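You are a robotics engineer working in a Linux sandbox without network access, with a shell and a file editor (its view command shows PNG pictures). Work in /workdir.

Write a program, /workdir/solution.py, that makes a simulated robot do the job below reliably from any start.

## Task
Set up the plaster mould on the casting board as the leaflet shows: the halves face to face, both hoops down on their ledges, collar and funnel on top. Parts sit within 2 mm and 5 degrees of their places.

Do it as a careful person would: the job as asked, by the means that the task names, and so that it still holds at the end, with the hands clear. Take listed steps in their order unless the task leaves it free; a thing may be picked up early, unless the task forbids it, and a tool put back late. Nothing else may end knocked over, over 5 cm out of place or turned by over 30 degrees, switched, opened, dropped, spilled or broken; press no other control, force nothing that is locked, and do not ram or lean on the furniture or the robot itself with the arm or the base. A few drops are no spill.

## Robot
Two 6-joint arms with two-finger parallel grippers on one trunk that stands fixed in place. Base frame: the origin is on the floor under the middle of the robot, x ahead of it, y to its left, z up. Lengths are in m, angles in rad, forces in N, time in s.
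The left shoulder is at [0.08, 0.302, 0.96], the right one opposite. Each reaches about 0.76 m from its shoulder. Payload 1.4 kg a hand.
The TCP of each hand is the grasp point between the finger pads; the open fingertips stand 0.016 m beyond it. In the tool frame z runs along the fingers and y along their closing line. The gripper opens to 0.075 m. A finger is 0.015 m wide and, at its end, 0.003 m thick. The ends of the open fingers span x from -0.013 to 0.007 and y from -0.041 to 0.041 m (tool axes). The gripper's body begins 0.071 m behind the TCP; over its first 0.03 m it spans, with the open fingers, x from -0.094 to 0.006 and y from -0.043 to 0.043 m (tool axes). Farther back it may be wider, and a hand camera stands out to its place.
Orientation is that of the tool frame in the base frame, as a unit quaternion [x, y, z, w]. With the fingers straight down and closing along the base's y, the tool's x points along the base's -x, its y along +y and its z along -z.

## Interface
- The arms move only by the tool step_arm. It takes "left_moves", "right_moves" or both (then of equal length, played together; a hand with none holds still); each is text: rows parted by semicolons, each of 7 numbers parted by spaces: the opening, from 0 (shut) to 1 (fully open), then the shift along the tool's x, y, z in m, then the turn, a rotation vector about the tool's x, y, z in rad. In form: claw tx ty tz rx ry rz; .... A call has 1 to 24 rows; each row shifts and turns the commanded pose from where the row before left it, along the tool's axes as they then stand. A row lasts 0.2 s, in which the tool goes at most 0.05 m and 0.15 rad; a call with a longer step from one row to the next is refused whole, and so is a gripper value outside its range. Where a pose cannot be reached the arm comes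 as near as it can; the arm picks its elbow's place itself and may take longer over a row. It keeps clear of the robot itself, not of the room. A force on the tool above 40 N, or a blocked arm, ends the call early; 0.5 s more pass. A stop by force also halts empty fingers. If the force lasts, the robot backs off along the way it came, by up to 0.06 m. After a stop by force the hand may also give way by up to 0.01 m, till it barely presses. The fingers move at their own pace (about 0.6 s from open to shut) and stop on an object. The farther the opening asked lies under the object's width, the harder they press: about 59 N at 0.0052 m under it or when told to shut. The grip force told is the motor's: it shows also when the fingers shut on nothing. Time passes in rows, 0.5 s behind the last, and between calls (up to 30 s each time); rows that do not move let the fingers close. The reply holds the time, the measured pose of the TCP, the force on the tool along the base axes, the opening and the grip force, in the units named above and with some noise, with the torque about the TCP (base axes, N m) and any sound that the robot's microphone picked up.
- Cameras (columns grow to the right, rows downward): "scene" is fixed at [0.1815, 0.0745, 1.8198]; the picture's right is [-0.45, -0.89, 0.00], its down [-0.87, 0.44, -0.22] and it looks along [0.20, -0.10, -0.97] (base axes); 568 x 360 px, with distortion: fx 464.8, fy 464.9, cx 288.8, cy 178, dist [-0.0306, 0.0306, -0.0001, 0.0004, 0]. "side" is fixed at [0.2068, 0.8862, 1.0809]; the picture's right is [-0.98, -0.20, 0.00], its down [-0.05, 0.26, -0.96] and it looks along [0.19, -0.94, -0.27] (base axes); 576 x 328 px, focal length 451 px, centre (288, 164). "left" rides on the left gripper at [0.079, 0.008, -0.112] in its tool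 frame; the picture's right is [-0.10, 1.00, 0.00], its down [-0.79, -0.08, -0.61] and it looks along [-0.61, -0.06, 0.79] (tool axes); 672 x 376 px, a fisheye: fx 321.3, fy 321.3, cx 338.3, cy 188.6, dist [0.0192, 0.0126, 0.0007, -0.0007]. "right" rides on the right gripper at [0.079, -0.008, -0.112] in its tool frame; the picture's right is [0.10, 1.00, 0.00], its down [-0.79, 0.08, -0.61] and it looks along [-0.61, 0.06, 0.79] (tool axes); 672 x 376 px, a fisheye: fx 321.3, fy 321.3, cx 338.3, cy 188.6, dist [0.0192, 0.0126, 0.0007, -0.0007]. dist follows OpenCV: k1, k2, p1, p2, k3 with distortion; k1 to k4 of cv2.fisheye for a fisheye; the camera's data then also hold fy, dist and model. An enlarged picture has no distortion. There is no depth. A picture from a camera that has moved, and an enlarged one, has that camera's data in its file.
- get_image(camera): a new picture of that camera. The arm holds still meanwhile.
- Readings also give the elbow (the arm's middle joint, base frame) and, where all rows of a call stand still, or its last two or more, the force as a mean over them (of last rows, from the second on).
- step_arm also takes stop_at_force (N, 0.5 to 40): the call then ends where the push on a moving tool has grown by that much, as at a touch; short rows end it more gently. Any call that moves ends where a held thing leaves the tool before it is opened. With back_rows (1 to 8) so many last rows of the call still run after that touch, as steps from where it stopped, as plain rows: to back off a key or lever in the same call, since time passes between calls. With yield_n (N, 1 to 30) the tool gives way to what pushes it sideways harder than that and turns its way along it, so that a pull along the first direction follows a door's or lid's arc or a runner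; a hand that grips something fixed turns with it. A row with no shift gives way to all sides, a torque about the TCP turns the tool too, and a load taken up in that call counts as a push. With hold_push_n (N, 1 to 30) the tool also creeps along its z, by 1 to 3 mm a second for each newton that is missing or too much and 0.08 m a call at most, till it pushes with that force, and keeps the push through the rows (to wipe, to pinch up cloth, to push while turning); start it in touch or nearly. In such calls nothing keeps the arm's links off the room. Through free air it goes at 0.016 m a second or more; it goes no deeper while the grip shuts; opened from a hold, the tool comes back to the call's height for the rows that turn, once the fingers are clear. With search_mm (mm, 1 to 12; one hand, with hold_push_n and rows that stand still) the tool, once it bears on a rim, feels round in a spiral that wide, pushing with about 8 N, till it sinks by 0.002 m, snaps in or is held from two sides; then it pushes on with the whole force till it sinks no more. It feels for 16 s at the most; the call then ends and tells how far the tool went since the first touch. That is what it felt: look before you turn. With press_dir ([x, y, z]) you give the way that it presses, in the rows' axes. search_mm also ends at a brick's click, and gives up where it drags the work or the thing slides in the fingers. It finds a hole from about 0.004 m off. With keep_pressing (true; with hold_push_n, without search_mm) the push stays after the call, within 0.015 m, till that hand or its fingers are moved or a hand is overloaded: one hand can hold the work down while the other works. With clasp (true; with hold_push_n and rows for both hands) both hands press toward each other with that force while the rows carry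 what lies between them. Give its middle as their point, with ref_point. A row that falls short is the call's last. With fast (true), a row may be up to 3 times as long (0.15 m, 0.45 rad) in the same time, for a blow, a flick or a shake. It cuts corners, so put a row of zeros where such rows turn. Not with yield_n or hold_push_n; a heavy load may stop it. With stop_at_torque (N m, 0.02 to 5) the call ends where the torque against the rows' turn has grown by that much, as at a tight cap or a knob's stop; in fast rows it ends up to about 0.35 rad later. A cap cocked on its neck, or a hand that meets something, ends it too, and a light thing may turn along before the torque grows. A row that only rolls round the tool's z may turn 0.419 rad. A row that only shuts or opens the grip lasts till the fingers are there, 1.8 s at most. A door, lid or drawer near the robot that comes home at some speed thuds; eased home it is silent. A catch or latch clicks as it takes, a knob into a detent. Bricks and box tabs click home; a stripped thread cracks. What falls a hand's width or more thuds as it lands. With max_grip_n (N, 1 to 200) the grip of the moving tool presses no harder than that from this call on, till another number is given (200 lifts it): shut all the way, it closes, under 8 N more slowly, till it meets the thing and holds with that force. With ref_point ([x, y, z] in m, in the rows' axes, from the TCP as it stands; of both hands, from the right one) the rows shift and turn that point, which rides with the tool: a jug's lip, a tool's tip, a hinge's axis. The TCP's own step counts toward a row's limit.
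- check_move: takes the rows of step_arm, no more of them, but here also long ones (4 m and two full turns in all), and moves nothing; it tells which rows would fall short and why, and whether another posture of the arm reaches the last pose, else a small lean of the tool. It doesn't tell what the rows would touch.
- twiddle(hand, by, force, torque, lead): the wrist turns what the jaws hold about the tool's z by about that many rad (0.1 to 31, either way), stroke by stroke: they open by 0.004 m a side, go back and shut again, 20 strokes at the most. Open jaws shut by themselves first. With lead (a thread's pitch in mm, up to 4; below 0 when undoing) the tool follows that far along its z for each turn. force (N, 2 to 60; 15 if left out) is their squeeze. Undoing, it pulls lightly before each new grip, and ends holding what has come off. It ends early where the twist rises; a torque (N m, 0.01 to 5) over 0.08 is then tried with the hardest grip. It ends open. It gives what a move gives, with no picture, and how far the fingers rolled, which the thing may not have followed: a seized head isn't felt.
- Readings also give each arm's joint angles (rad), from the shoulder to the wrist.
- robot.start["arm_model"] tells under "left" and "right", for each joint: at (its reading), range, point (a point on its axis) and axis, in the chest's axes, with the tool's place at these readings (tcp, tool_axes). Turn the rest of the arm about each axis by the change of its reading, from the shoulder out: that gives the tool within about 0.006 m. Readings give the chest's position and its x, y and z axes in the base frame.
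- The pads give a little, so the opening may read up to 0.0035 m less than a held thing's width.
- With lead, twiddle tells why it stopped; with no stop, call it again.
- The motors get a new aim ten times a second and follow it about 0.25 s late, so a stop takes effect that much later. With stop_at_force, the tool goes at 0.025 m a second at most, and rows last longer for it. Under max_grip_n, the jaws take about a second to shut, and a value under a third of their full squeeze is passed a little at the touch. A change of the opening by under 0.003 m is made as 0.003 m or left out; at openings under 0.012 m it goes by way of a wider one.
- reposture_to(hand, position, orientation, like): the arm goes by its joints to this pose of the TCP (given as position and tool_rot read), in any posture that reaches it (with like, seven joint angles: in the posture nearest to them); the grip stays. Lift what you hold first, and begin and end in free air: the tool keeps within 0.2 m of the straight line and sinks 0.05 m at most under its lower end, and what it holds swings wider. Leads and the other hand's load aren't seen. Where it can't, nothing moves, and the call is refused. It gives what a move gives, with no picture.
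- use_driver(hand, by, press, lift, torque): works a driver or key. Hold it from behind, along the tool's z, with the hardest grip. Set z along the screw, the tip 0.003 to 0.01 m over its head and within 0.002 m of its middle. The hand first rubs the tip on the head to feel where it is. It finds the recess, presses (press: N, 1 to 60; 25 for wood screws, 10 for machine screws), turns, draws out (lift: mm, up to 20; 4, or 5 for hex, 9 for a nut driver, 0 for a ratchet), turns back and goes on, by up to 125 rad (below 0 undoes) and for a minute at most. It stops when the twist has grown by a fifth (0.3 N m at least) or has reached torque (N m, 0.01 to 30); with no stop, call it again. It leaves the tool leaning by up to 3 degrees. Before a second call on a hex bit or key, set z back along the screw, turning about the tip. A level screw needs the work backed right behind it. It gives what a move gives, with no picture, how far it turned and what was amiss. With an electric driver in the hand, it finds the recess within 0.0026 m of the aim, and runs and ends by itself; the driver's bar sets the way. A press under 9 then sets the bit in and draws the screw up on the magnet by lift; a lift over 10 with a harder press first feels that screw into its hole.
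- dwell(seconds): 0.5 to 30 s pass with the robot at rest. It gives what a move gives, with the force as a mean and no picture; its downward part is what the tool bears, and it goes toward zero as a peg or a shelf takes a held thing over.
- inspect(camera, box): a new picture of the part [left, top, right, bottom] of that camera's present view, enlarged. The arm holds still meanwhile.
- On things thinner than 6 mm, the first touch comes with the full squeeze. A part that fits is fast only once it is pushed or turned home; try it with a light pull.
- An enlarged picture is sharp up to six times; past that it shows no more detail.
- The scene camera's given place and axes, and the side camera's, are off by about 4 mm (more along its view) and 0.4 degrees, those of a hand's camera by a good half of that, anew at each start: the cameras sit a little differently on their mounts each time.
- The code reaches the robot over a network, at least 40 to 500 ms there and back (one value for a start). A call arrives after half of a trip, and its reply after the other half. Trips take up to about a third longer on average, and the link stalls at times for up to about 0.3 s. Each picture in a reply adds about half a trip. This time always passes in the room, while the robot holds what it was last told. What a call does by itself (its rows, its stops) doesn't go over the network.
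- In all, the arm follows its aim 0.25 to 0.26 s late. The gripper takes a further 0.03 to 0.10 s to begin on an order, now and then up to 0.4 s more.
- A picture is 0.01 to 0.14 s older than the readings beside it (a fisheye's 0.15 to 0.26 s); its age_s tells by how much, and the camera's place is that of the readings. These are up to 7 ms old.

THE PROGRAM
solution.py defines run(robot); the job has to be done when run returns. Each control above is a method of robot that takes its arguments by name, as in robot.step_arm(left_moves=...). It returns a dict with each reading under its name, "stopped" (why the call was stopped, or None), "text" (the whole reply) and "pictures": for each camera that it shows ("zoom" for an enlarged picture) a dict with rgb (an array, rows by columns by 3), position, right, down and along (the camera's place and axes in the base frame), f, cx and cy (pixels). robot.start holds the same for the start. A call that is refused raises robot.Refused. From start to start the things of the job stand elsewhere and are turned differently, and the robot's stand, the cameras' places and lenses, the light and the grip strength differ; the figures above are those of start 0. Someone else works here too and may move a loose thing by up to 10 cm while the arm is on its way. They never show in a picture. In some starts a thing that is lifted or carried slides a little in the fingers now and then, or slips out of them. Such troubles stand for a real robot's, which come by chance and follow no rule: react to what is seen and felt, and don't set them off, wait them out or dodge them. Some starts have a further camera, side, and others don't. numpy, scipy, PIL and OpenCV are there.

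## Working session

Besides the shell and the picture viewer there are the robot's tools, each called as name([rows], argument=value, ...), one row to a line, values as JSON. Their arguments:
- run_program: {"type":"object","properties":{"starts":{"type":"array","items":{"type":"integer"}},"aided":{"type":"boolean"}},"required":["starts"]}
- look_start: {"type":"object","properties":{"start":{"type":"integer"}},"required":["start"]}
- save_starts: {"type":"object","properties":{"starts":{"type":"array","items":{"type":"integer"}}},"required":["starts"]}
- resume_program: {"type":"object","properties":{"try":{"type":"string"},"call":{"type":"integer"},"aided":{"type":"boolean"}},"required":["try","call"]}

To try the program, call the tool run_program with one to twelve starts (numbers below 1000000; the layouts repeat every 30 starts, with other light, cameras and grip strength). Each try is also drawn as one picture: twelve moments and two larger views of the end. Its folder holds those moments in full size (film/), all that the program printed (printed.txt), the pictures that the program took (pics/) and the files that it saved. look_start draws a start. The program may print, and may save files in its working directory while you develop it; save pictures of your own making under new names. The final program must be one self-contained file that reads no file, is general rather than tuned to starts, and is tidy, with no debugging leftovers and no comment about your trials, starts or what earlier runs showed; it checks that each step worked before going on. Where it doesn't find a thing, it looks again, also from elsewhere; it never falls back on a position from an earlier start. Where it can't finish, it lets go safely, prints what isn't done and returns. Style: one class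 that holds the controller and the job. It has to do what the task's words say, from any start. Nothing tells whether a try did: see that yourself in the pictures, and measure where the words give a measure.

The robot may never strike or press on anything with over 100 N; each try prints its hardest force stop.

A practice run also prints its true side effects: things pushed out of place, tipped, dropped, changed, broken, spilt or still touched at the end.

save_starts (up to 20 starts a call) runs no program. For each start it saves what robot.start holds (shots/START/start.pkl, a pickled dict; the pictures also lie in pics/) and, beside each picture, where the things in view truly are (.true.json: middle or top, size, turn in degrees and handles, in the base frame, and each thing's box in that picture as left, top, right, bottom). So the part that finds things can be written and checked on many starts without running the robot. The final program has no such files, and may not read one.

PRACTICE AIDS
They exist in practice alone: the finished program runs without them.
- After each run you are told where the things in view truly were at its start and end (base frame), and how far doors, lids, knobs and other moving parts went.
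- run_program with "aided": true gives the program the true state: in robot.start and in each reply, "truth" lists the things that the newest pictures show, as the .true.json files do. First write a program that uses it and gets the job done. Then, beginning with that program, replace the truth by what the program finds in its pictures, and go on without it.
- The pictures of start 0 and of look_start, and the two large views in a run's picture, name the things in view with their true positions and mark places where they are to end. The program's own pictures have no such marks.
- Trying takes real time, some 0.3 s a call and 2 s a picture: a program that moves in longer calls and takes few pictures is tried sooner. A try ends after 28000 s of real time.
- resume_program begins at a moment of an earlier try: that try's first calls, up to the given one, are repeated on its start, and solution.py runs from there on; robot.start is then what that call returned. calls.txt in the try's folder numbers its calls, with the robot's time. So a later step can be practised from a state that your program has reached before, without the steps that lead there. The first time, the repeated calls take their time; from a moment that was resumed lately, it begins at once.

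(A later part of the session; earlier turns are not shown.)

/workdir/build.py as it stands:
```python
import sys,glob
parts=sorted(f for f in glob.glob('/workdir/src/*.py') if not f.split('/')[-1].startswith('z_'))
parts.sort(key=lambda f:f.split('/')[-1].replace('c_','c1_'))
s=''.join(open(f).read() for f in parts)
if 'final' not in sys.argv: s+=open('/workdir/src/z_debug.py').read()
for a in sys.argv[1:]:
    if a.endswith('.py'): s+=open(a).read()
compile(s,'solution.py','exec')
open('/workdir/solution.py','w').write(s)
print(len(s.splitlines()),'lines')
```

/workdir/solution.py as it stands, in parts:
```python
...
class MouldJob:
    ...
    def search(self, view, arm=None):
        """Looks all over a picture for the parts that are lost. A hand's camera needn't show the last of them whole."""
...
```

run_program(starts=[183,184,185,186,187,188,189,190,191,192,193,194])

```text
start 183: the program ran to its end; ended at 518 s after 363 calls; force stops 0; side effects: none; picture: runs/055_start183/film.png
truly, at the start (base frame, m): casting board middle [0.482, -0.064, 0.763], turned 15.0 degrees; plaster mould foot middle [0.351, 0.171, 0.763], turned 41.0 degrees; plaster mould half middle [0.547, -0.2, 0.793], turned 84.0 degrees; plaster mould half middle [0.626, -0.26, 0.793], turned 19.0 degrees; blue mould hoop middle [0.484, 0.134, 0.757], turned -67.0 degrees; red mould hoop middle [0.605, 0.105, 0.757], turned -157.0 degrees; plaster mould collar middle [0.454, -0.209, 0.76], turned -122.0 degrees; yellow funnel middle [0.349, -0.228, 0.781], turned -99.0 degrees; funnel holder middle [0.349, -0.228, 0.76], turned -99.0 degrees; brass thumb nut middle [0.62, 0.467, 0.757], turned 90.0 degrees
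truly, at the end (base frame, m): casting board middle [0.482, -0.064, 0.763], turned 15.0 degrees; plaster mould foot middle [0.482, -0.064, 0.783], turned 15.0 degrees; plaster mould half middle [0.505, -0.058, 0.833], turned 15.0 degrees; plaster mould half middle [0.459, -0.07, 0.833], turned -165.0 degrees; blue mould hoop middle [0.482, -0.064, 0.815], turned 15.0 degrees; red mould hoop middle [0.481, -0.064, 0.849], turned -165.0 degrees; plaster mould collar middle [0.482, -0.064, 0.88], turned -165.0 degrees; yellow funnel middle [0.482, -0.064, 0.9], turned -163.0 degrees; funnel holder middle [0.348, -0.228, 0.76], turned -99.0 degrees
Trouble: the blue caught on its way down.
The mould is set up.

start 184: the program ran to its end; ended at 459 s after 336 calls; force stops 0; side effects: none; picture: runs/055_start184/film.png
truly, at the start (base frame, m): casting board middle [0.548, 0.007, 0.763], turned -167.0 degrees; plaster mould foot middle [0.362, 0.182, 0.763], turned -138.0 degrees; plaster mould half middle [0.456, -0.137, 0.793], turned 171.0 degrees; plaster mould half middle [0.588, -0.163, 0.793], turned -37.0 degrees; blue mould hoop middle [0.526, 0.161, 0.757], turned -91.0 degrees; red mould hoop middle [0.587, 0.357, 0.757], turned -169.0 degrees; plaster mould collar middle [0.35, 0.077, 0.76], turned 7.0 degrees; yellow funnel middle [0.398, -0.012, 0.781], turned -104.0 degrees; funnel holder middle [0.398, -0.012, 0.76], turned -104.0 degrees
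truly, at the end (base frame, m): casting board middle [0.548, 0.007, 0.763], turned -167.0 degrees; plaster mould foot middle [0.549, 0.007, 0.783], turned -167.0 degrees; plaster mould half middle [0.525, 0.002, 0.833], turned -167.0 degrees; plaster mould half middle [0.572, 0.012, 0.833], turned 13.0 degrees; blue mould hoop middle [0.548, 0.007, 0.815], turned 13.0 degrees; red mould hoop middle [0.548, 0.007, 0.849], turned -167.0 degrees; plaster mould collar middle [0.549, 0.007, 0.88], turned 13.0 degrees; yellow funnel middle [0.548, 0.007, 0.9], turned -50.0 degrees
The mould is set up.

start 185: the program ran to its end; ended at 726 s after 461 calls; force stops 0; side effects: none; picture: runs/055_start185/film.png
truly, at the start (base frame, m): casting board middle [0.589, -0.026, 0.763], turned 31.0 degrees; plaster mould foot middle [0.414, 0.038, 0.763], turned -36.0 degrees; plaster mould half middle [0.388, -0.221, 0.793], turned 56.0 degrees; plaster mould half middle [0.687, -0.174, 0.793], turned -93.0 degrees; blue mould hoop middle [0.52, 0.24, 0.757], turned 87.0 degrees; red mould hoop middle [0.635, 0.14, 0.757], turned 117.0 degrees; plaster mould collar middle [0.488, -0.214, 0.76], turned -131.0 degrees; yellow funnel middle [0.442, -0.069, 0.781], turned -79.0 degrees; funnel holder middle [0.442, -0.069, 0.76], turned -79.0 degrees
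truly, at the end (base frame, m): casting board middle [0.589, -0.025, 0.763], turned 31.0 degrees; plaster mould foot middle [0.589, -0.026, 0.783], turned 31.0 degrees; plaster mould half middle [0.61, -0.013, 0.833], turned 31.0 degrees; plaster mould half middle [0.569, -0.037, 0.833], turned -149.0 degrees; blue mould hoop middle [0.589, -0.026, 0.815], turned 31.0 degrees; red mould hoop middle [0.588, -0.025, 0.849], turned -149.0 degrees; plaster mould collar middle [0.589, -0.025, 0.88], turned -149.0 degrees; yellow funnel middle [0.588, -0.026, 0.9], turned -21.0 degrees
Trouble: the foot caught on its way down.
The mould is set up.

start 186: the program ran to its end; ended at 587 s after 468 calls; force stops 0; side effects: none; picture: runs/055_start186/film.png
truly, at the start (base frame, m): casting board middle [0.486, 0.052, 0.763], turned -89.0 degrees; plaster mould foot middle [0.641, 0.11, 0.763], turned -93.0 degrees; plaster mould half middle [0.35, 0.044, 0.793], turned -101.0 degrees; plaster mould half middle [0.588, -0.076, 0.793], turned 99.0 degrees; blue mould hoop middle [0.378, 0.2, 0.757], turned -89.0 degrees; red mould hoop middle [0.564, 0.345, 0.757], turned 5.0 degrees; plaster mould collar middle [0.489, -0.156, 0.76], turned 104.0 degrees; yellow funnel middle [0.355, -0.06, 0.781], turned -71.0 degrees; funnel holder middle [0.355, -0.06, 0.76], turned -71.0 degrees
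truly, at the end (base frame, m): casting board middle [0.486, 0.052, 0.763], turned -89.0 degrees; plaster mould foot middle [0.486, 0.052, 0.783], turned -89.0 degrees; plaster mould half middle [0.486, 0.028, 0.833], turned -89.0 degrees; plaster mould half middle [0.486, 0.076, 0.833], turned 91.0 degrees; blue mould hoop middle [0.486, 0.052, 0.815], turned -90.0 degrees; red mould hoop middle [0.486, 0.052, 0.849], turned -89.0 degrees; plaster mould collar middle [0.486, 0.052, 0.88], turned 91.0 degrees; yellow funnel middle [0.486, 0.052, 0.9], turned -45.0 degrees
Trouble: the half caught on its way down.
Trouble: the blue caught on its way down.
Trouble: the red caught on its way down.
Trouble: the funnel caught on its way down.
The mould is set up.

start 187: the program ran to its end; ended at 610 s after 391 calls; force stops 0; side effects: none; picture: runs/055_start187/film.png
truly, at the start (base frame, m): casting board middle [0.463, 0.023, 0.763], turned 17.0 degrees; plaster mould foot middle [0.523, 0.316, 0.763], turned 4.0 degrees; plaster mould half middle [0.66, -0.099, 0.793], turned 113.0 degrees; plaster mould half middle [0.396, -0.192, 0.793], turned 130.0 degrees; blue mould hoop middle [0.445, 0.176, 0.757], turned 128.0 degrees; red mould hoop middle [0.562, 0.176, 0.757], turned 113.0 degrees; plaster mould collar middle [0.54, -0.163, 0.76], turned 123.0 degrees; yellow funnel middle [0.433, -0.108, 0.781], turned -86.0 degrees; funnel holder middle [0.433, -0.108, 0.76], turned -86.0 degrees
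truly, at the end (base frame, m): casting board middle [0.463, 0.023, 0.763], turned 17.0 degrees; plaster mould foot middle [0.463, 0.023, 0.783], turned 16.0 degrees; plaster mould half middle [0.486, 0.029, 0.833], turned 16.0 degrees; plaster mould half middle [0.44, 0.016, 0.833], turned -164.0 degrees; blue mould hoop middle [0.463, 0.023, 0.815], turned -164.0 degrees; red mould hoop middle [0.463, 0.023, 0.849], turned -164.0 degrees; plaster mould collar middle [0.463, 0.023, 0.88], turned -164.0 degrees; yellow funnel middle [0.463, 0.023, 0.9], turned -127.0 degrees
Trouble: the left arm stopped short: stopped in row 6 (left hand): the held thing left the tool; the commanded pose is now the measured one.
The mould is set up.

start 188: the program ran to its end; ended at 568 s after 389 calls; force stops 0; side effects: none; picture: runs/055_start188/film.png
truly, at the start (base frame, m): casting board middle [0.498, 0.066, 0.763], turned -86.0 degrees; plaster mould foot middle [0.38, 0.277, 0.763], turned -72.0 degrees; plaster mould half middle [0.61, 0.074, 0.793], turned 8.0 degrees; plaster mould half middle [0.535, -0.143, 0.793], turned -158.0 degrees; blue mould hoop middle [0.486, 0.334, 0.757], turned 106.0 degrees; red mould hoop middle [0.6, 0.259, 0.757], turned -90.0 degrees; plaster mould collar middle [0.397, -0.146, 0.76], turned 178.0 degrees; yellow funnel middle [0.375, 0.075, 0.781], turned -56.0 degrees; funnel holder middle [0.375, 0.075, 0.76], turned -56.0 degrees
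truly, at the end (base frame, m): casting board middle [0.498, 0.066, 0.763], turned -86.0 degrees; plaster mould foot middle [0.498, 0.065, 0.783], turned -86.0 degrees; plaster mould half middle [0.5, 0.042, 0.833], turned -86.0 degrees; plaster mould half middle [0.496, 0.089, 0.833], turned 94.0 degrees; blue mould hoop middle [0.498, 0.066, 0.815], turned 94.0 degrees; red mould hoop middle [0.498, 0.066, 0.849], turned -86.0 degrees; plaster mould collar middle [0.498, 0.065, 0.88], turned 94.0 degrees; yellow funnel middle [0.499, 0.066, 0.9], turned -114.0 degrees
Trouble: the left arm stopped short: stopped in row 7 (left hand): the held thing left the tool; the commanded pose is now the measured one.
The mould is set up.

start 189: the program ran to its end; ended at 443 s after 317 calls; force stops 0; side effects: none; picture: runs/055_start189/film.png
truly, at the start (base frame, m): casting board middle [0.396, 0.02, 0.763], turned -1.0 degrees; plaster mould foot middle [0.383, 0.23, 0.763], turned 103.0 degrees; plaster mould half middle [0.548, -0.075, 0.793], turned 117.0 degrees; plaster mould half middle [0.477, -0.21, 0.793], turned 109.0 degrees; blue mould hoop middle [0.524, 0.178, 0.757], turned -54.0 degrees; red mould hoop middle [0.565, 0.326, 0.757], turned 44.0 degrees; plaster mould collar middle [0.365, -0.197, 0.76], turned 17.0 degrees; yellow funnel middle [0.366, -0.1, 0.781], turned -114.0 degrees; funnel holder middle [0.366, -0.1, 0.76], turned -114.0 degrees
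truly, at the end (base frame, m): casting board middle [0.396, 0.02, 0.763], turned -1.0 degrees; plaster mould foot middle [0.396, 0.02, 0.783], turned 179.0 degrees; plaster mould half middle [0.372, 0.02, 0.833], turned 179.0 degrees; plaster mould half middle [0.42, 0.019, 0.833], turned -1.0 degrees; blue mould hoop middle [0.396, 0.019, 0.815], turned -1.0 degrees; red mould hoop middle [0.396, 0.019, 0.849], turned -1.0 degrees; plaster mould collar middle [0.396, 0.02, 0.88], turned -1.0 degrees; yellow funnel middle [0.396, 0.02, 0.9], turned -180.0 degrees
The mould is set up.

start 190: the program ran to its end; ended at 771 s after 462 calls; force stops 0; side effects: none; picture: runs/055_start190/film.png
truly, at the start (base frame, m): casting board middle [0.478, 0.031, 0.763], turned -123.0 degrees; plaster mould foot middle [0.317, 0.213, 0.763], turned -147.0 degrees; plaster mould half middle [0.509, -0.159, 0.793], turned -129.0 degrees; plaster mould half middle [0.31, -0.016, 0.793], turned -32.0 degrees; blue mould hoop middle [0.424, 0.21, 0.757], turned -91.0 degrees; red mould hoop middle [0.527, 0.193, 0.757], turned 75.0 degrees; plaster mould collar middle [0.399, -0.199, 0.76], turned 176.0 degrees; yellow funnel middle [0.298, -0.12, 0.781], turned -102.0 degrees; funnel holder middle [0.298, -0.12, 0.76], turned -102.0 degrees; plaster mould leaflet middle [0.725, -0.023, 0.883], turned -90.0 degrees
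truly, at the end (base frame, m): casting board middle [0.478, 0.031, 0.763], turned -123.0 degrees; plaster mould foot middle [0.478, 0.03, 0.783], turned -123.0 degrees; plaster mould half middle [0.465, 0.01, 0.833], turned -123.0 degrees; plaster mould half middle [0.491, 0.05, 0.833], turned 57.0 degrees; blue mould hoop middle [0.478, 0.03, 0.815], turned -123.0 degrees; red mould hoop middle [0.478, 0.03, 0.849], turned -124.0 degrees; plaster mould collar middle [0.479, 0.03, 0.88], turned -123.0 degrees; yellow funnel middle [0.479, 0.03, 0.9], turned -67.0 degrees
Trouble: the foot caught on its way down.
Trouble: the blue caught on its way down.
Trouble: the blue didn't go home.
Trouble: the red caught on its way down.
The mould is set up.

start 191: the program ran to its end; ended at 632 s after 370 calls; force stops 0; side effects: none; picture: runs/055_start191/film.png
truly, at the start (base frame, m): casting board middle [0.427, -0.021, 0.763], turned -89.0 degrees; plaster mould foot middle [0.298, 0.027, 0.763], turned -7.0 degrees; plaster mould half middle [0.542, -0.046, 0.793], turned -1.0 degrees; plaster mould half middle [0.429, -0.2, 0.793], turned -51.0 degrees; blue mould hoop middle [0.394, 0.139, 0.757], turned 146.0 degrees; red mould hoop middle [0.519, 0.123, 0.757], turned -135.0 degrees; plaster mould collar middle [0.313, -0.254, 0.76], turned -24.0 degrees; yellow funnel middle [0.331, -0.162, 0.781], turned -104.0 degrees; funnel holder middle [0.331, -0.162, 0.76], turned -104.0 degrees; plaster mould leaflet middle [0.693, -0.096, 0.883], turned -89.0 degrees
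truly, at the end (base frame, m): casting board middle [0.427, -0.021, 0.763], turned -89.0 degrees; plaster mould foot middle [0.427, -0.022, 0.783], turned -89.0 degrees; plaster mould half middle [0.427, -0.046, 0.833], turned -89.0 degrees; plaster mould half middle [0.426, 0.003, 0.833], turned 91.0 degrees; blue mould hoop middle [0.427, -0.021, 0.815], turned 91.0 degrees; red mould hoop middle [0.427, -0.021, 0.849], turned 91.0 degrees; plaster mould collar middle [0.427, -0.021, 0.88], turned 91.0 degrees; yellow funnel middle [0.426, -0.021, 0.9], turned -14.0 degrees
Trouble: the foot isn't where it was.
Trouble: the funnel caught on its way down.
The mould is set up.

start 192: the program ran to its end; ended at 574 s after 342 calls; force stops 0; side effects: none; picture: runs/055_start192/film.png
truly, at the start (base frame, m): casting board middle [0.497, 0.103, 0.763], turned -68.0 degrees; plaster mould foot middle [0.427, 0.275, 0.763], turned 85.0 degrees; plaster mould half middle [0.45, -0.154, 0.793], turned -161.0 degrees; plaster mould half middle [0.615, -0.167, 0.793], turned -153.0 degrees; blue mould hoop middle [0.357, 0.123, 0.757], turned -99.0 degrees; red mould hoop middle [0.539, 0.321, 0.757], turned -129.0 degrees; plaster mould collar middle [0.47, -0.056, 0.76], turned -162.0 degrees; yellow funnel middle [0.363, -0.053, 0.781], turned -102.0 degrees; funnel holder middle [0.363, -0.053, 0.76], turned -102.0 degrees
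truly, at the end (base frame, m): casting board middle [0.497, 0.103, 0.763], turned -68.0 degrees; plaster mould foot middle [0.497, 0.103, 0.783], turned 112.0 degrees; plaster mould half middle [0.505, 0.081, 0.833], turned -68.0 degrees; plaster mould half middle [0.487, 0.125, 0.833], turned 112.0 degrees; blue mould hoop middle [0.497, 0.103, 0.815], turned -68.0 degrees; red mould hoop middle [0.497, 0.103, 0.849], turned 112.0 degrees; plaster mould collar middle [0.496, 0.103, 0.88], turned 112.0 degrees; yellow funnel middle [0.497, 0.103, 0.9], turned -76.0 degrees
The mould is set up.

start 193: the program ran to its end; ended at 582 s after 402 calls; force stops 0; side effects: none; picture: runs/055_start193/film.png
truly, at the start (base frame, m): casting board middle [0.563, 0.16, 0.763], turned 91.0 degrees; plaster mould foot middle [0.381, 0.31, 0.763], turned 77.0 degrees; plaster mould half middle [0.52, -0.068, 0.793], turned -150.0 degrees; plaster mould half middle [0.624, -0.06, 0.793], turned -91.0 degrees; blue mould hoop middle [0.483, 0.32, 0.757], turned -93.0 degrees; red mould hoop middle [0.615, 0.307, 0.757], turned -79.0 degrees; plaster mould collar middle [0.417, 0.177, 0.76], turned -167.0 degrees; yellow funnel middle [0.404, 0.013, 0.781], turned -68.0 degrees; funnel holder middle [0.404, 0.013, 0.76], turned -68.0 degrees
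truly, at the end (base frame, m): casting board middle [0.563, 0.16, 0.763], turned 91.0 degrees; plaster mould foot middle [0.563, 0.16, 0.783], turned -90.0 degrees; plaster mould half middle [0.563, 0.136, 0.833], turned -89.0 degrees; plaster mould half middle [0.562, 0.183, 0.833], turned 91.0 degrees; blue mould hoop middle [0.563, 0.16, 0.815], turned 91.0 degrees; red mould hoop middle [0.563, 0.16, 0.849], turned -89.0 degrees; plaster mould collar middle [0.563, 0.159, 0.88], turned 90.0 degrees; yellow funnel middle [0.563, 0.159, 0.9], turned -34.0 degrees
Trouble: the foot isn't where it was.
The mould is set up.

start 194: the program ran to its end; ended at 481 s after 333 calls; force stops 0; side effects: none; picture: runs/055_start194/film.png
truly, at the start (base frame, m): casting board middle [0.453, 0.025, 0.763], turned 29.0 degrees; plaster mould foot middle [0.375, 0.206, 0.763], turned -37.0 degrees; plaster mould half middle [0.476, -0.14, 0.793], turned 36.0 degrees; plaster mould half middle [0.576, -0.248, 0.793], turned 135.0 degrees; blue mould hoop middle [0.294, 0.037, 0.757], turned -107.0 degrees; red mould hoop middle [0.516, 0.199, 0.757], turned -121.0 degrees; plaster mould collar middle [0.398, -0.202, 0.76], turned 91.0 degrees; yellow funnel middle [0.301, -0.205, 0.781], turned -92.0 degrees; funnel holder middle [0.301, -0.205, 0.76], turned -92.0 degrees
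truly, at the end (base frame, m): casting board middle [0.453, 0.025, 0.763], turned 29.0 degrees; plaster mould foot middle [0.453, 0.025, 0.783], turned 29.0 degrees; plaster mould half middle [0.474, 0.037, 0.833], turned 29.0 degrees; plaster mould half middle [0.432, 0.014, 0.833], turned -151.0 degrees; blue mould hoop middle [0.453, 0.026, 0.815], turned -151.0 degrees; red mould hoop middle [0.453, 0.026, 0.849], turned -151.0 degrees; plaster mould collar middle [0.453, 0.025, 0.88], turned 29.0 degrees; yellow funnel middle [0.453, 0.025, 0.9], turned 18.0 degrees; funnel holder middle [0.301, -0.205, 0.76], turned -92.0 degrees
The mould is set up.
```

```bash
cd /workdir && cat src/c_vision.py
```

```text
# ---------------------------------------------------------------- solids and rays

def ring(x0, x1, y0, y1, z, corner=0.0):
    """A level rectangle in mm, counter-clockwise, with its corners cut off if asked."""
    if corner:
        c = corner
        points = [(x0 + c, y0), (x1 - c, y0), (x1, y0 + c), (x1, y1 - c),
                  (x1 - c, y1), (x0 + c, y1), (x0, y1 - c), (x0, y0 + c)]
    else:
        points = [(x0, y0), (x1, y0), (x1, y1), (x0, y1)]
    return np.array([(x, y, z) for x, y in points], float)


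def circle(x, y, radius, z, sides=12):
    angles = np.arange(sides) * 2 * np.pi / sides
    return np.c_[x + radius * np.cos(angles), y + radius * np.sin(angles), np.full(sides, z)]


def solid(paint, *rings, edged=True):
    """The convex solid lofted through some rings (mm)."""
    rings = np.array(rings) * MM
    onward = np.roll(rings, -1, axis=1)
    middle = rings.mean((0, 1))
    normals = np.r_[np.cross(onward[:-1] - rings[1:], onward[1:] - rings[:-1]).reshape(-1, 3),
                    np.cross(rings[[0, -1]], onward[[0, -1]]).sum(1)]
    anchors = np.r_[rings[:-1].reshape(-1, 3), rings[[0, -1], 0]]
    normals *= np.sign(((anchors - middle) * normals).sum(1))[:, None] / np.linalg.norm(normals, axis=1)[:, None]
    corners = rings.reshape(-1, 3)
    edges = np.r_[np.stack([rings, onward], 2), np.stack([rings[:-1], rings[1:]], 2)].reshape(-1, 2, 3)
    return Record(paint=PAINTS.index(paint), normals=normals, offsets=(corners @ normals.T).max(0), corners=corners,
                  edges=edges if edged else edges[:0], middle=middle,
                  radius=np.linalg.norm(corners - middle, axis=1).max())


def box(paint, x0, x1, y0, y1, z0, z1, bevel=0.0, edged=True):
    if not bevel:
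        return solid(paint, ring(x0, x1, y0, y1, z0), ring(x0, x1, y0, y1, z1), edged=edged)
    b = bevel
    return solid(paint, ring(x0, x1, y0, y1, z0, b), ring(x0, x1, y0, y1, z1 - b, b),
                 ring(x0 + b, x1 - b, y0 + b, y1 - b, z1, b / 5), edged=edged)


def shape(solids):
    """Solids with points strung along their edges."""
    points, tangents = [np.zeros((0, 3))], [np.zeros((0, 3))]
    for a, b in np.concatenate([s.edges for s in solids]):
        count = int(size(b - a) / EDGE_SPACING + 0.3)
        points.append(a + np.outer((np.arange(count) + 0.5) / max(count, 1), b - a))
        tangents.append(np.tile((b - a) / max(size(b - a), 1e-9), (count, 1)))
    points, tangents = np.concatenate(points), np.concatenate(tangents)
    corners = np.concatenate([s.corners for s in solids])
    middle = (corners.min(0) + corners.max(0)) / 2
    return Record(solids=solids, points=points, tangents=tangents, corners=corners, middle=middle)


def untraced(form):
    return Record(**{**vars(form), "points": form.points[:0], "tangents": form.tangents[:0]})


def cast(bodies, origin, rays):
    """For each unit ray from the origin: the distance, body (-1: none), paint and normal of the first face it hits."""
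    reach, owner = np.full(len(rays), np.inf), np.full(len(rays), -1)
    paint, facing = np.full(len(rays), PAINTS.index("unknown")), np.tile(UP, (len(rays), 1))
    for index, body in enumerate(bodies):
        axes = body.pose[:3, :3]
        start, local = (origin - body.pose[:3, 3]) @ axes, rays @ axes
        for part in body.shape.solids:
            toward = part.middle - start
            near = np.flatnonzero(toward @ toward - np.maximum(local @ toward, 0) ** 2 < part.radius ** 2)
            if not len(near):
                continue
            rate = local[near] @ part.normals.T + 1e-12
            along = (part.offsets - part.normals @ start) / rate
            entering = np.where(rate < 0, along, -np.inf)
            face, enter = entering.argmax(1), entering.max(1)
            hit = (enter > 0) & (enter < np.where(rate > 0, along, np.inf).min(1)) & (enter < reach[near])
            near = near[hit]
            reach[near], owner[near], paint[near] = enter[hit], index, part.paint
            facing[near] = part.normals[face[hit]] @ axes.T
    return reach, owner, paint, facing


# ---------------------------------------------------------------- pictures

def tones(rgb):
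    """Brightness, red against blue and green against both, on a log scale: shading changes only the first."""
    r, g, b = np.moveaxis(np.log(np.asarray(rgb, np.float32) + 12), -1, 0)
    return np.stack([(r + g + b) / 3, r - b, g - (r + b) / 2], -1)


PAINT_TONES = tones(list(COLOURS.values()))


def make_view(picture):
    rgb = np.ascontiguousarray(picture["rgb"])
    axes = Rotation.from_matrix(np.array([picture["right"], picture["down"], picture["along"]]).T).as_matrix()
    return Record(rgb=rgb.astype(np.float32), tones=tones(cv2.GaussianBlur(rgb.astype(np.float32), (0, 0), 0.7)),
                  pose=pose(picture["position"], axes), f=float(picture["f"]),
                  centre=np.array([picture["cx"], picture["cy"]]) - 0.5, extent=np.array(rgb.shape[1::-1]))


def project(view, points):
    local = (points - view.pose[:3, 3]) @ view.pose[:3, :3]
    depth = np.maximum(local[..., 2], 1e-3)
    return view.centre + view.f * local[..., :2] / depth[..., None], depth


def rays_through(view, pixels):
    rays = np.c_[(pixels - view.centre) / view.f, np.ones(len(pixels))] @ view.pose[:3, :3].T
    return rays / np.linalg.norm(rays, axis=1)[:, None]


def within(view, pixels, border=0):
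    return ((pixels >= border) & (pixels <= view.extent - 1 - border)).all(-1)


def sample(image, pixels):
    pixels = pixels.astype(np.float32)
    return cv2.remap(image, pixels[..., 0], pixels[..., 1], cv2.INTER_LINEAR, borderMode=cv2.BORDER_REPLICATE)


def expected_edges(view, bodies, wanted, pitch=4.0):
    """The points where the wanted bodies should show an edge, and the change of tone expected across each.

    An outline parts two known paints, a crease two faces in different light; a rim stands before anything else.
    """
    eye = view.pose[:3, 3]
    points, tangents, owner = [], [], []
    for index in wanted:
        body = bodies[index]
        distance = size(carry(body.pose, body.shape.middle[None])[0] - eye)
        every = max(1, int(round(pitch * distance / view.f / EDGE_SPACING)))
        points.append(carry(body.pose, body.shape.points[::every]))
        tangents.append(body.shape.tangents[::every] @ body.pose[:3, :3].T)
        owner.append(np.full(len(points[-1]), index))
    points, tangents, owner = np.concatenate(points), np.concatenate(tangents), np.concatenate(owner)
    pixels, depth = project(view, points)
    along = project(view, points + tangents * 0.1 * MM)[0] - pixels
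    length = np.linalg.norm(along, axis=1)
    kept = np.flatnonzero(within(view, pixels, 5) & (depth > 0.03) & (length > 0.25 * view.f * 0.1 * MM / depth))
    distance = np.linalg.norm(points[kept] - eye, axis=1)
    kept = kept[cast(bodies, eye, (points[kept] - eye) / distance[:, None])[0] > distance - 0.15 * MM]
    points, owner, pixels = points[kept], owner[kept], pixels[kept]
    normal = np.c_[-along[kept, 1], along[kept, 0]] / length[kept, None]
    offsets = np.array([-3.5, -1.6, -0.05, 0.05, 1.6, 3.5])
    rays = rays_through(view, (pixels + offsets[:, None, None] * normal).reshape(-1, 2))
    reach, hit, paint, facing = (a.reshape(6, len(points), *a.shape[1:]) for a in cast(bodies, eye, rays))
    rise, change = facing[4, :, 2] - facing[1, :, 2], PAINT_TONES[paint[4]] - PAINT_TONES[paint[1]]
    plain = (paint[1] == paint[2]) & (paint[3] == paint[4])
    known = plain & (paint != PAINTS.index("unknown")).all(0)
    outline = known & (np.linalg.norm(change / TONE_SPREAD, axis=1) > 1.2)
    crease = (known & (paint[2] == paint[3]) & np.isin(paint[2], CREASED) & (np.abs(rise) > 0.6)
              & (np.abs(facing[3, :, 2] - facing[2, :, 2]) > 0.6))
    rim = plain & ~outline & ~crease & (np.ptp(np.minimum(reach[2:4], 9), axis=0) > 4 * MM)
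    shading = np.where(crease, np.sign(rise) * CREASE_STEP, RIM_STEP)
    change = np.where(outline[:, None], change, np.outer(shading, [1, 0, 0]))
    probe = change / TONE_SPREAD ** 2
    probe /= (probe * change).sum(1)[:, None]
    kept = (outline | crease | rim) & (hit[2:4] == owner).any(0)
    return Record(points=points[kept], owner=owner[kept], pixels=pixels[kept], normal=normal[kept],
                  probe=probe[kept], outline=outline[kept], rim=rim[kept])


def find_edges(view, edges, radius):
    """Searches across each expected edge; adds the offsets and strengths of the best few matches."""
    steps = np.arange(-radius - 3, radius + 4.0)
    sideways = edges.normal[:, ::-1] * [1, -1]
    lines = edges.pixels[:, None] + steps[:, None] * edges.normal[:, None]
    strips = [lines + side * sideways[:, None] for side in (-1.3, 0, 1.3)]
    level = (sum(sample(view.tones, s) for s in strips) * edges.probe[:, None]).sum(2) / 3
    slopes, jump = level[:, 3:-1] - level[:, 1:-3], level[:, 5:-1] - level[:, 1:-5]
    slopes, jump = (np.where(edges.rim[:, None], np.abs(values), values) for values in (slopes, jump))
    slope = slopes[:, 1:-1]
    peak = (slope >= slopes[:, :-2]) & (slope > slopes[:, 2:])
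    strength = np.where(peak & within(view, lines[:, 3:-3], 2), np.clip(np.minimum(jump, 2 * slope), 0, 1), 0)
    best = np.argsort(-strength * (1 - 0.3 * np.abs(steps[3:-3]) / radius), axis=1)[:, :4]
    rows = np.arange(len(best))[:, None]
    colours = sum(sample(view.rgb, s) for s in strips)[rows[..., None], best[..., None] + np.arange(7)]
    contrast = colours[:, :, 5] - colours[:, :, 1]
    share = ((colours - colours[:, :, 1:2]) * contrast[:, :, None]).sum(3) / ((contrast ** 2).sum(2)[..., None] + 1e-6)
    edges.offsets = steps[best + 3] + np.clip(1.5 - share[..., 2:5].sum(2), -1, 1)
    edges.strengths = np.where(strength[rows, best] > 0.22, strength[rows, best], 0)


def coarse_shift(view, edges, radius):
    """Some expected edges, and their pixels after the turn, scaling and shift that best lays them on those seen."""
    shrink = max(2.0, radius / 14)
    small = cv2.resize(view.tones, None, fx=1 / shrink, fy=1 / shrink, interpolation=cv2.INTER_AREA)
    small = cv2.GaussianBlur(small, (0, 0), 0.8)
    slopes = np.concatenate([cv2.Sobel(small, cv2.CV_32F, 1, 0), cv2.Sobel(small, cv2.CV_32F, 0, 1)], 2) * 0.36
    reach = int(np.ceil(radius / shrink))
    pad = 3 * reach + 20
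    slopes = np.pad(slopes, ((pad, pad), (pad, pad), (0, 0)))
    windows = np.lib.stride_tricks.sliding_window_view(slopes, (2 * reach + 1,) * 2, (0, 1))
    chosen = np.flatnonzero(edges.outline)
    chosen = chosen[::max(1, len(chosen) // 220)]
    weights = (edges.normal[chosen, :, None] * edges.probe[chosen, None]).reshape(-1, 6).astype(np.float32)
    middle = edges.pixels[chosen].mean(0)
    best, goal = -1.0, None
    for roll in np.arange(-(radius // 18), radius // 18 + 1) * 0.035:
        for scale in (1.0,) if radius < 30 else (0.95, 1.0, 1.05):
            moved = middle + scale * (edges.pixels[chosen] - middle) @ turn(2, roll)[:2, :2].T
            cells = np.round((moved + 0.5) / shrink - 0.5).astype(int) + pad - reach
            cells = np.clip(cells, 0, np.array(windows.shape[1::-1]) - 1)
            scores = np.clip(np.einsum("ncij,nc->nij", windows[cells[:, 1], cells[:, 0]], weights), 0, 0.7).mean(0)
            if scores.max() > best:
                row, column = np.unravel_index(scores.argmax(), scores.shape)
                best, goal = scores.max(), moved + (np.array([column, row]) - reach) * shrink
    return chosen, goal


def levers(view, points, normal, pivot):
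    """How far points move across their edges in the picture as their body is nudged about a pivot."""
    local = (points - view.pose[:3, 3]) @ view.pose[:3, :3]
    depth = local[:, 2:]
    push = np.c_[normal, -(normal * local[:, :2]).sum(1, keepdims=True) / depth] * view.f / depth @ view.pose[:3, :3].T
    return np.c_[push, np.cross(points - pivot, push)]


def pixel_spread(view, bodies, prior):
    """The largest standard deviation, in pixels, of the place of any edge in view, given the prior of a fit."""
    spread = 0.0
    for slot, body in enumerate(bodies, 1):
        points = carry(body.pose, body.shape.points[::20])
        pixels, depth = project(view, points)
        points = points[within(view, pixels) & (depth > 0.03)]
        own = np.r_[:6, 6 * slot:6 * slot + 6]
        for axis in np.eye(2) if len(points) else ():
            normal = np.tile(axis, (len(points), 1))
            rows = np.c_[-levers(view, points, normal, view.pose[:3, 3]),
                         levers(view, points, normal, body.pose[:3, 3])]
            spread = max(spread, np.sqrt(((rows @ prior[np.ix_(own, own)]) * rows).sum(1).mean()))
    return spread


def share_found(found, weights, pushes):
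    """The share of a body's edges that was found; less if those that would show some one shift are missing."""
    share, pushes = found.sum() / (weights.sum() + 3), pushes / np.linalg.norm(pushes, axis=1)[:, None]
    seen = pushes[found].T @ pushes[found] + 5 * share * np.eye(3)
    expected = weights * pushes.T @ pushes + 5 * np.eye(3)
    return min(share, 1.7 * np.linalg.eigvals(np.linalg.solve(expected, seen)).real.min())


def fit(view, bodies, free, prior, radii, coarse=0):
    """Nudges the camera and the free bodies until their edges lie on those in the picture.

    prior is the joint covariance of the nudges of the camera and of each free body; radii are the successive search
    distances in pixels, and coarse that of a first wide search. The result holds the new poses, the share of each
    body's edges that was found, and the terms (pull, firmness) of a Kalman update in those nudges.
    """
    view, bodies = Record(**vars(view)), [Record(shape=b.shape, pose=b.pose) for b in bodies]
    movers = [view] + [bodies[i] for i in free]
    before = [mover.pose for mover in movers]
    result = Record(nudges=np.zeros(len(prior)), pull=np.zeros(len(prior)), firmness=np.zeros(prior.shape))

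    def attach(edges):
        edges.slot = np.argmax(edges.owner[:, None] == np.array(free), axis=1) + 1
        frames = inverse(np.array([mover.pose for mover in movers]))[edges.slot]
        edges.local = carry(frames, edges.points[:, None])[:, 0]

    def linearise(edges, normal):
        frames = np.array([mover.pose for mover in movers])[edges.slot]
        points, rows = carry(frames, edges.local[:, None])[:, 0], np.zeros((len(normal), len(movers), 6))
        rows[:, 0] = -levers(view, points, normal, view.pose[:3, 3])
        rows[np.arange(len(rows)), edges.slot] = levers(view, points, normal, frames[:, :3, 3])
        return project(view, points)[0], rows.reshape(len(rows), -1)

    def solve(rows, misses, weights):
        information = rows.T @ (rows * weights[:, None])
        damping = inverse(np.eye(len(prior)) + information @ prior)
        result.pull = damping @ (rows.T @ (weights * misses) + information @ result.nudges)
        result.firmness, result.nudges = damping @ information, prior @ result.pull
        for mover, frame, step in zip(movers, before, result.nudges.reshape(-1, 6)):
            mover.pose = nudged(frame, step)

    edges = expected_edges(view, bodies, free)
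    if coarse and edges.outline.sum() > 15:
        chosen, goal = coarse_shift(view, edges, coarse)
        edges = Record(points=edges.points[chosen], owner=edges.owner[chosen])
        attach(edges)
        for _ in range(3):
            (pixels, across), (_, down) = (linearise(edges, np.tile(axis, (len(goal), 1))) for axis in np.eye(2))
            solve(np.r_[across, down], (goal - pixels).T.ravel(), np.full(2 * len(goal), 1 / 900))
    for number, radius in enumerate(radii):
        if number or coarse:
            edges = expected_edges(view, bodies, free)
        edges.found = np.zeros(len(edges.points), bool)
        if not len(edges.points):
            break
        find_edges(view, edges, radius)
        attach(edges)
        for slack in np.geomspace(radius * 0.7, max(0.8, radius * 0.2), 6):
            pixels, rows = linearise(edges, edges.normal)
            misses = edges.offsets - ((pixels - edges.pixels) * edges.normal).sum(1)[:, None]
            belief = edges.strengths / (1 + (misses / slack) ** 2) ** 2
            pick = (np.arange(len(belief)), belief.argmax(1))
            solve(rows, misses[pick], belief[pick] * np.where(edges.outline, 1, 0.4) / (2 + slack ** 2))
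            edges.found = (np.abs(misses[pick]) < 1.3) & (edges.strengths[pick] > 0)
    owned, weights = [edges.owner == i for i in free], np.where(edges.outline | edges.found, 1, 0.2)
    pushes, creases = levers(view, edges.points, edges.normal, UP)[:, :3], ~edges.outline & ~edges.rim
    result.edges, result.eye, result.poses = edges, view.pose, [mover.pose for mover in movers[1:]]
    result.counts = np.array([int(weights[own].sum()) for own in owned])
    result.supports = np.array([share_found(edges.found[own], weights[own], pushes[own]) for own in owned])
    result.merits = np.array([2 * edges.found[own].sum() for own in owned]) - result.counts
    result.creases = np.array([edges.found[own & creases].sum() / ((own & creases).sum() + 10) for own in owned])
    return result
```

```bash
cd /workdir && cat src/c2_search.py src/d_shapes.py
```

```text
# ---------------------------------------------------------------- searching a picture

def on_level(view, pixels, height=TABLE):
    rays, eye = rays_through(view, np.asarray(pixels, float)), view.pose[:3, 3]
    return eye + rays * ((height - eye[2]) / np.minimum(rays[:, 2], -1e-3))[:, None]


def paint_labels(view):
    """The paint of each pixel, judged against the tone of the wood within the arms' reach."""
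    pixels = np.mgrid[:view.extent[0]:4, :view.extent[1]:4].reshape(2, -1).T
    near = (np.abs(on_level(view, pixels)[:, :2] - [0.45, 0.1]) < [0.25, 0.45]).all(1)
    seen, wood = view.tones[pixels[near, 1], pixels[near, 0]], PAINT_TONES[0]
    for spread in ((0.7, 0.22, 0.08), (0.4, 0.12, 0.05)):
        alike = (np.abs(seen - wood) < spread).all(1)
        wood = np.median(seen[alike], axis=0) if alike.any() else wood
    names = ("table", "board", "plaster", "unknown", "bluish", "blue", "red", "yellow")
    paints = np.array([PAINTS.index(name) for name in names])
    steps = (view.tones - wood + PAINT_TONES[0])[..., None, :] - PAINT_TONES[paints]
    return paints[((steps / LABEL_SPREAD) ** 2).sum(-1).argmin(-1)]


def paint_over(canvas, view, bodies, paint=None, corner=(0, 0)):
    """Draws the bodies' silhouettes: 1 where the paint shows (or anything, if none is named), 2 for other paints."""
    hulls = [(carry(body.pose, part.corners), part.paint) for body in bodies for part in body.shape.solids]
    for corners, own in sorted(hulls, key=lambda hull: hull[0][:, 2].max()):
        pixels = np.clip(project(view, corners)[0] - corner, -2e4, 2e4)
        outline = cv2.convexHull(np.round(pixels * 8).astype(np.int32))
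        cv2.fillConvexPoly(canvas, outline, 1 if paint in (None, own) else 2, shift=3)
    return canvas


def silhouette(view, bodies, margin=0):
    mask = paint_over(np.zeros(view.extent[::-1], np.uint8), view, bodies)
    return cv2.dilate(mask, np.ones((2 * margin + 1,) * 2)) > 0


def blobs(mask, least):
    """The pixels (column, row) of each patch of a mask that has at least so many, largest first."""
    count, labels, stats, _ = cv2.connectedComponentsWithStats(mask.astype(np.uint8))
    order = sorted(range(1, count), key=lambda i: -stats[i, cv2.CC_STAT_AREA])
    return [np.argwhere(labels == i)[:, ::-1] for i in order if stats[i, cv2.CC_STAT_AREA] >= least]


def slab(paint, points, bottom, top):
    """A body over the convex hull of points on the table; heights in mm above the table."""
    outline = cv2.approxPolyDP(cv2.convexHull((points[:, :2] / MM).astype(np.float32)), 1.5, True)[:, 0]
    outline = cv2.convexHull(outline)[:, 0].astype(float)
    rings = [np.c_[outline, np.full(len(outline), z)] for z in (bottom, top)]
    return Record(shape=shape([solid(paint, *rings, edged=False)]), pose=pose(TABLE * UP))


def find_table(view, labels):
    wood = cv2.morphologyEx((labels == PAINTS.index("table")).astype(np.uint8), cv2.MORPH_OPEN, np.ones((7, 7)))
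    patches = blobs(wood, 200)
    if not patches:
        return None
    return slab("table", on_level(view, np.concatenate([p for p in patches if len(p) > len(patches[0]) / 6])), -2, 0)


def find_easel(view, labels):
    """The leaflet's easel: a white face with wood along its lower edge and no white beside it."""
    def face(across, up):
        return np.array([(x, v * EASEL_DEPTH, max(v, 0) * EASEL_HEIGHT) for x in across for v in up]) * MM
    edge, white = EASEL_WIDTH / 2, labels == PAINTS.index("plaster")
    along, inner, outer = np.linspace(6 - edge, edge - 6, 11), (6 - edge, edge - 6), (-8 - edge, edge + 8)
    tests = ((face(along, (0.02,)), white), (face(along, (-0.05,)), labels == PAINTS.index("table")),
             (np.r_[face(inner, (0.1, 0.3, 0.5, 0.7)), face(along[::2], (0.45, 0.97))], white),
             (face(outer, (0.02, 0.15, 0.3, 0.5)), ~white))
    best = np.array([[0.65, 0.05, -np.pi / 2]])
    for steps, counts, blur, kept in (((0.012, 0.03, 0.06), (22, 15, 17), 3, 150),
                                      ((0.004, 0.006, 0.015), (2, 3, 2), 1, 10),
                                      ((0.003, 0.004, 0.012), (4, 4, 4), 1, 1)):
        offsets = np.mgrid[tuple(slice(-n, n + 1) for n in counts)].reshape(3, -1).T * steps
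        grid = (best[:, None] + offsets).reshape(-1, 3)
        frames = pose(np.c_[grid[:, :2], np.full(len(grid), TABLE)], turn(2, grid[:, 2]))
        scores = 0
        for points, mask in tests:
            share = cv2.GaussianBlur(mask.astype(np.float32), (0, 0), blur)
            pixels = project(view, carry(frames, points))[0]
            columns, rows = np.moveaxis(np.clip(np.round(pixels).astype(int), 0, view.extent - 1), -1, 0)
            scores = scores + np.where(within(view, pixels), share[rows, columns], 0.55).mean(1) / len(tests)
        best = grid[np.argsort(-scores)[:kept]]
    return Record(shape=SHAPES["easel"], pose=frames[scores.argmax()]) if scores.max() > 0.7 else None


def strange_patches(view, labels, table, known, margin):
    """The patches on the table that are neither wood nor within a margin of a known body."""
    strange = (labels != PAINTS.index("table")) & ~silhouette(view, known, margin)
    strange &= cv2.erode(silhouette(view, [table]).astype(np.uint8), np.ones((9, 9))) > 0
    return blobs(strange, 45)


def likely_poses(view, evidence, patch, group, paint, yaws):
    """Slides the silhouette of a group of bodies over a patch of the evidence; gives a score and a pose a yaw."""
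    height, centre = TABLE + carry(group[0].pose, group[0].shape.middle[None])[0, 2], patch.mean(0)
    spot = on_level(view, [centre], height)[0]
    frames = pose([*spot[:2], TABLE], turn(2, yaws))
    pixels = project(view, carry(frames, np.concatenate([carry(b.pose, b.shape.corners) for b in group])))[0]
    low, high = np.floor(pixels.min((0, 1))).astype(int) - 5, np.ceil(pixels.max((0, 1))).astype(int) + 5
    if (high - low).max() > 1.2 * view.extent.max():
        return []
    slide = np.ceil(np.ptp(patch, axis=0) / 2).astype(int) + 6
    extent = tuple(int(n) for n in high - low + 2 * slide)
    window = cv2.warpAffine(evidence, np.c_[np.eye(2), slide - low], extent, borderValue=0.5)
    found = []
    for frame in frames:
        bodies = [Record(shape=b.shape, pose=frame @ b.pose) for b in group]
        stamp = paint_over(np.zeros((high - low)[::-1], np.uint8), view, bodies, paint, low)
        rim = (cv2.dilate(stamp, np.ones((7, 7))) > 0) & (stamp == 0)
        weights = (stamp == 1) / max((stamp == 1).sum(), 1) - 0.8 * rim / max(rim.sum(), 1)
        _, score, _, at = cv2.minMaxLoc(cv2.matchTemplate(window, weights.astype(np.float32), cv2.TM_CCORR))
        found.append((score, shifted(frame, on_level(view, [centre + at - slide], height)[0] - spot)))
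    return found


def peaks(found):
    """Those of a round of scored yaws that beat their neighbours."""
    scores = np.array([score for score, _ in found])
    return [found[i] for i in range(len(found)) if scores[i] >= np.take(scores, range(i - 3, i + 4), mode="wrap").max()]


# ---------------------------------------------------------------- the kit (mm; origins at the middle of the underside)

def board_shape():
    solids = [box("board", -75, 75, -60, 60, 2.8, 20, 0.9)]
    for sx in (1, -1):
        for sy in (1, -1):
            for (x0, x1), (y0, y1) in (((49.3, 58), (12.5, 39)), ((30.5, 58), (30.3, 39))):
                solids.append(box("cleat", *sorted((sx * x0, sx * x1)), *sorted((sy * y0, sy * y1)), 19, 26, 0.35))
    return shape(solids)


def key(x, y, z):
    return solid("plaster", circle(x, y, 5, z), circle(x, y, 4.6, z + 2), circle(x, y, 2.6, z + 6))


def half_shape():
    """The parting face looks along -x; the other three sides step in at two ledges."""
    def level(inset, z):
        return ring(-24, 24 - inset, inset - 29, 29 - inset, z)
    form = shape([solid("plaster", level(0, 0.4), level(0, 17.7)),
                  solid("plaster", level(3.1, 17.7), level(3.1, 50.4), level(4.7, 52)),
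                  solid("plaster", level(6.1, 52), level(6.1, 78.4), level(7.7, 80)), key(4, 0, 80)])
    whole = (form.points[:, 0] > -23.9 * MM) | (np.abs(form.points[:, 1]) > 13 * MM)
    form.points, form.tangents = form.points[whole], form.tangents[whole]
    return form


def hoop_shape(paint, x, y, wall=2.85, top=13.8):
    form = shape([box(paint, -x, x, y - wall, y, 0.1, top), box(paint, -x, x, -y, wall - y, 0.1, top),
                  box(paint, x - wall, x, -y, y, 0.1, top), box(paint, -x, wall - x, -y, y, 0.1, top)])
    sharp = (np.abs(form.points[:, 0]) < (x - 1.5) * MM) | (np.abs(form.points[:, 1]) < (y - 1.5) * MM)
    form.points, form.tangents = form.points[sharp], form.tangents[sharp]
    return form


def funnel_shape(sides=24):
    """Stem, cone and a wall of staves round a core that stands for the shaded inside."""
    def level(radius, z):
        return circle(0, 0, radius, z, sides)
    wall = np.array([[level(25.9, 42), level(24.5, 42)], [level(26, 47.3), level(24.6, 48.4)]])
    return shape([solid("yellow", level(12.5, 13.6), level(25.8, 35.7), level(25.9, 42)),
                  solid("yellow", level(6.8, 0), level(7.8, 1.7), level(7.8, 13.6)),
                  solid("hollow", level(24.5, 42), level(24.5, 46), edged=False)]
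                 + [solid("yellow", *wall[:, [0, 0, 1, 1], [i - 1, i, i, i - 1]]) for i in range(sides)])


def easel_shape():
    x, y = EASEL_WIDTH / 2, EASEL_DEPTH
    return shape([solid("paper", ring(-x, x, 0, y + 5, 0), ring(-x, x, y, y + 5, EASEL_HEIGHT), edged=False)])


def trunk_shape():
    shoulders = [solid("unknown", circle(60, y, 55, 860), circle(60, y, 55, 1020), edged=False) for y in (-300, 300)]
    return shape([box("unknown", -80, 166, -438, 438, 800, 866, edged=False)] + shoulders)


SHAPES = {
    "board": board_shape(),
    "foot": shape([box("plaster", -48, 48, -29, 29, 1.7, 20)] + [key(x, y, 20) for x in (-32, 32) for y in (-14, 14)]),
    "half": half_shape(),
    "blue": hoop_shape("blue", 48.5, 29.55),
    "red": hoop_shape("red", 45.5, 26.5),
    "collar": shape([box("plaster", -42, 42, -23, 23, 0.7, 20)]),
    "funnel": funnel_shape(),
    "holder": shape([solid("table", circle(0, 0, 42, 0), circle(0, 0, 42, 21), edged=False)]),
    "easel": easel_shape(),
    "trunk": trunk_shape(),
    "hand": shape([box("unknown", -140, 115, -85, 85, -290, 20, edged=False)])}
```

```bash
cd /workdir && python3 build.py final && python3 - <<'E'
import ast, re, collections
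src=open('solution.py').read(); t=ast.parse(src)
print('long lines',[i+1 for i,l in enumerate(src.splitlines()) if len(l)>120], 'trailing ws',[i+1 for i,l in enumerate(src.splitlines()) if l!=l.rstrip()])
print('classes',[n.name for n in ast.walk(t) if isinstance(n,ast.ClassDef)])
loads=collections.Counter(); attrs=collections.Counter()
for n in ast.walk(t):
    if isinstance(n,ast.Name) and isinstance(n.ctx,ast.Load): loads[n.id]+=1
    if isinstance(n,ast.Attribute) and isinstance(n.ctx,ast.Load): attrs[n.attr]+=1
top=[]
for n in t.body:
    if isinstance(n,ast.FunctionDef): top.append(n.name)
    elif isinstance(n,ast.Assign): top+=[x.id for g in n.targets for x in ast.walk(g) if isinstance(x,ast.Name)]
    elif isinstance(n,(ast.Import,ast.ImportFrom)): top+=[(a.asname or a.name) for a in n.names]
print('unused top',[x for x in top if not loads[x]], 'dups',[x for x,c in collections.Counter(top).items() if c>1])
cls=[n for n in t.body if isinstance(n,ast.ClassDef)][0]
print('unused methods',[m.name for m in cls.body if isinstance(m,ast.FunctionDef) and not attrs[m.name]])
fields=set()
for n in ast.walk(t):
    if isinstance(n,ast.Call) and getattr(n.func,'id','')=='Record': fields|={k.arg for k in n.keywords if k.arg}
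    if isinstance(n,ast.Attribute) and isinstance(n.ctx,ast.Store): fields.add(n.attr)
print('unused fields',[f for f in fields if not attrs[f]])
for f in ast.walk(t):
    if isinstance(f,ast.FunctionDef):
        st={x.id for x in ast.walk(f) if isinstance(x,ast.Name) and isinstance(x.ctx,ast.Store)}|{a.arg for a in f.args.args}
        ld={x.id for x in ast.walk(f) if isinstance(x,ast.Name) and isinstance(x.ctx,ast.Load)}
        u=st-ld-{'_','self'}
        if u: print('unused local',f.name,u)
print([ (i+1,l.strip()) for i,l in enumerate(src.splitlines()) if re.search(r'open\(|truth|debug|TODO|trial|pickle|imwrite|print\(|start \d|earlier run',l)])
E
```

```text
1949 lines
long lines [] trailing ws []
classes ['MouldJob']
unused top ['run'] dups []
unused methods ['__init__']
unused fields []
[(1926, 'print(f"Trouble: {trouble}.")'), (1945, 'print("Not set up: " + ", ".join(self.undone()) + "." if self.undone() else "The mould is set up.")')]
```

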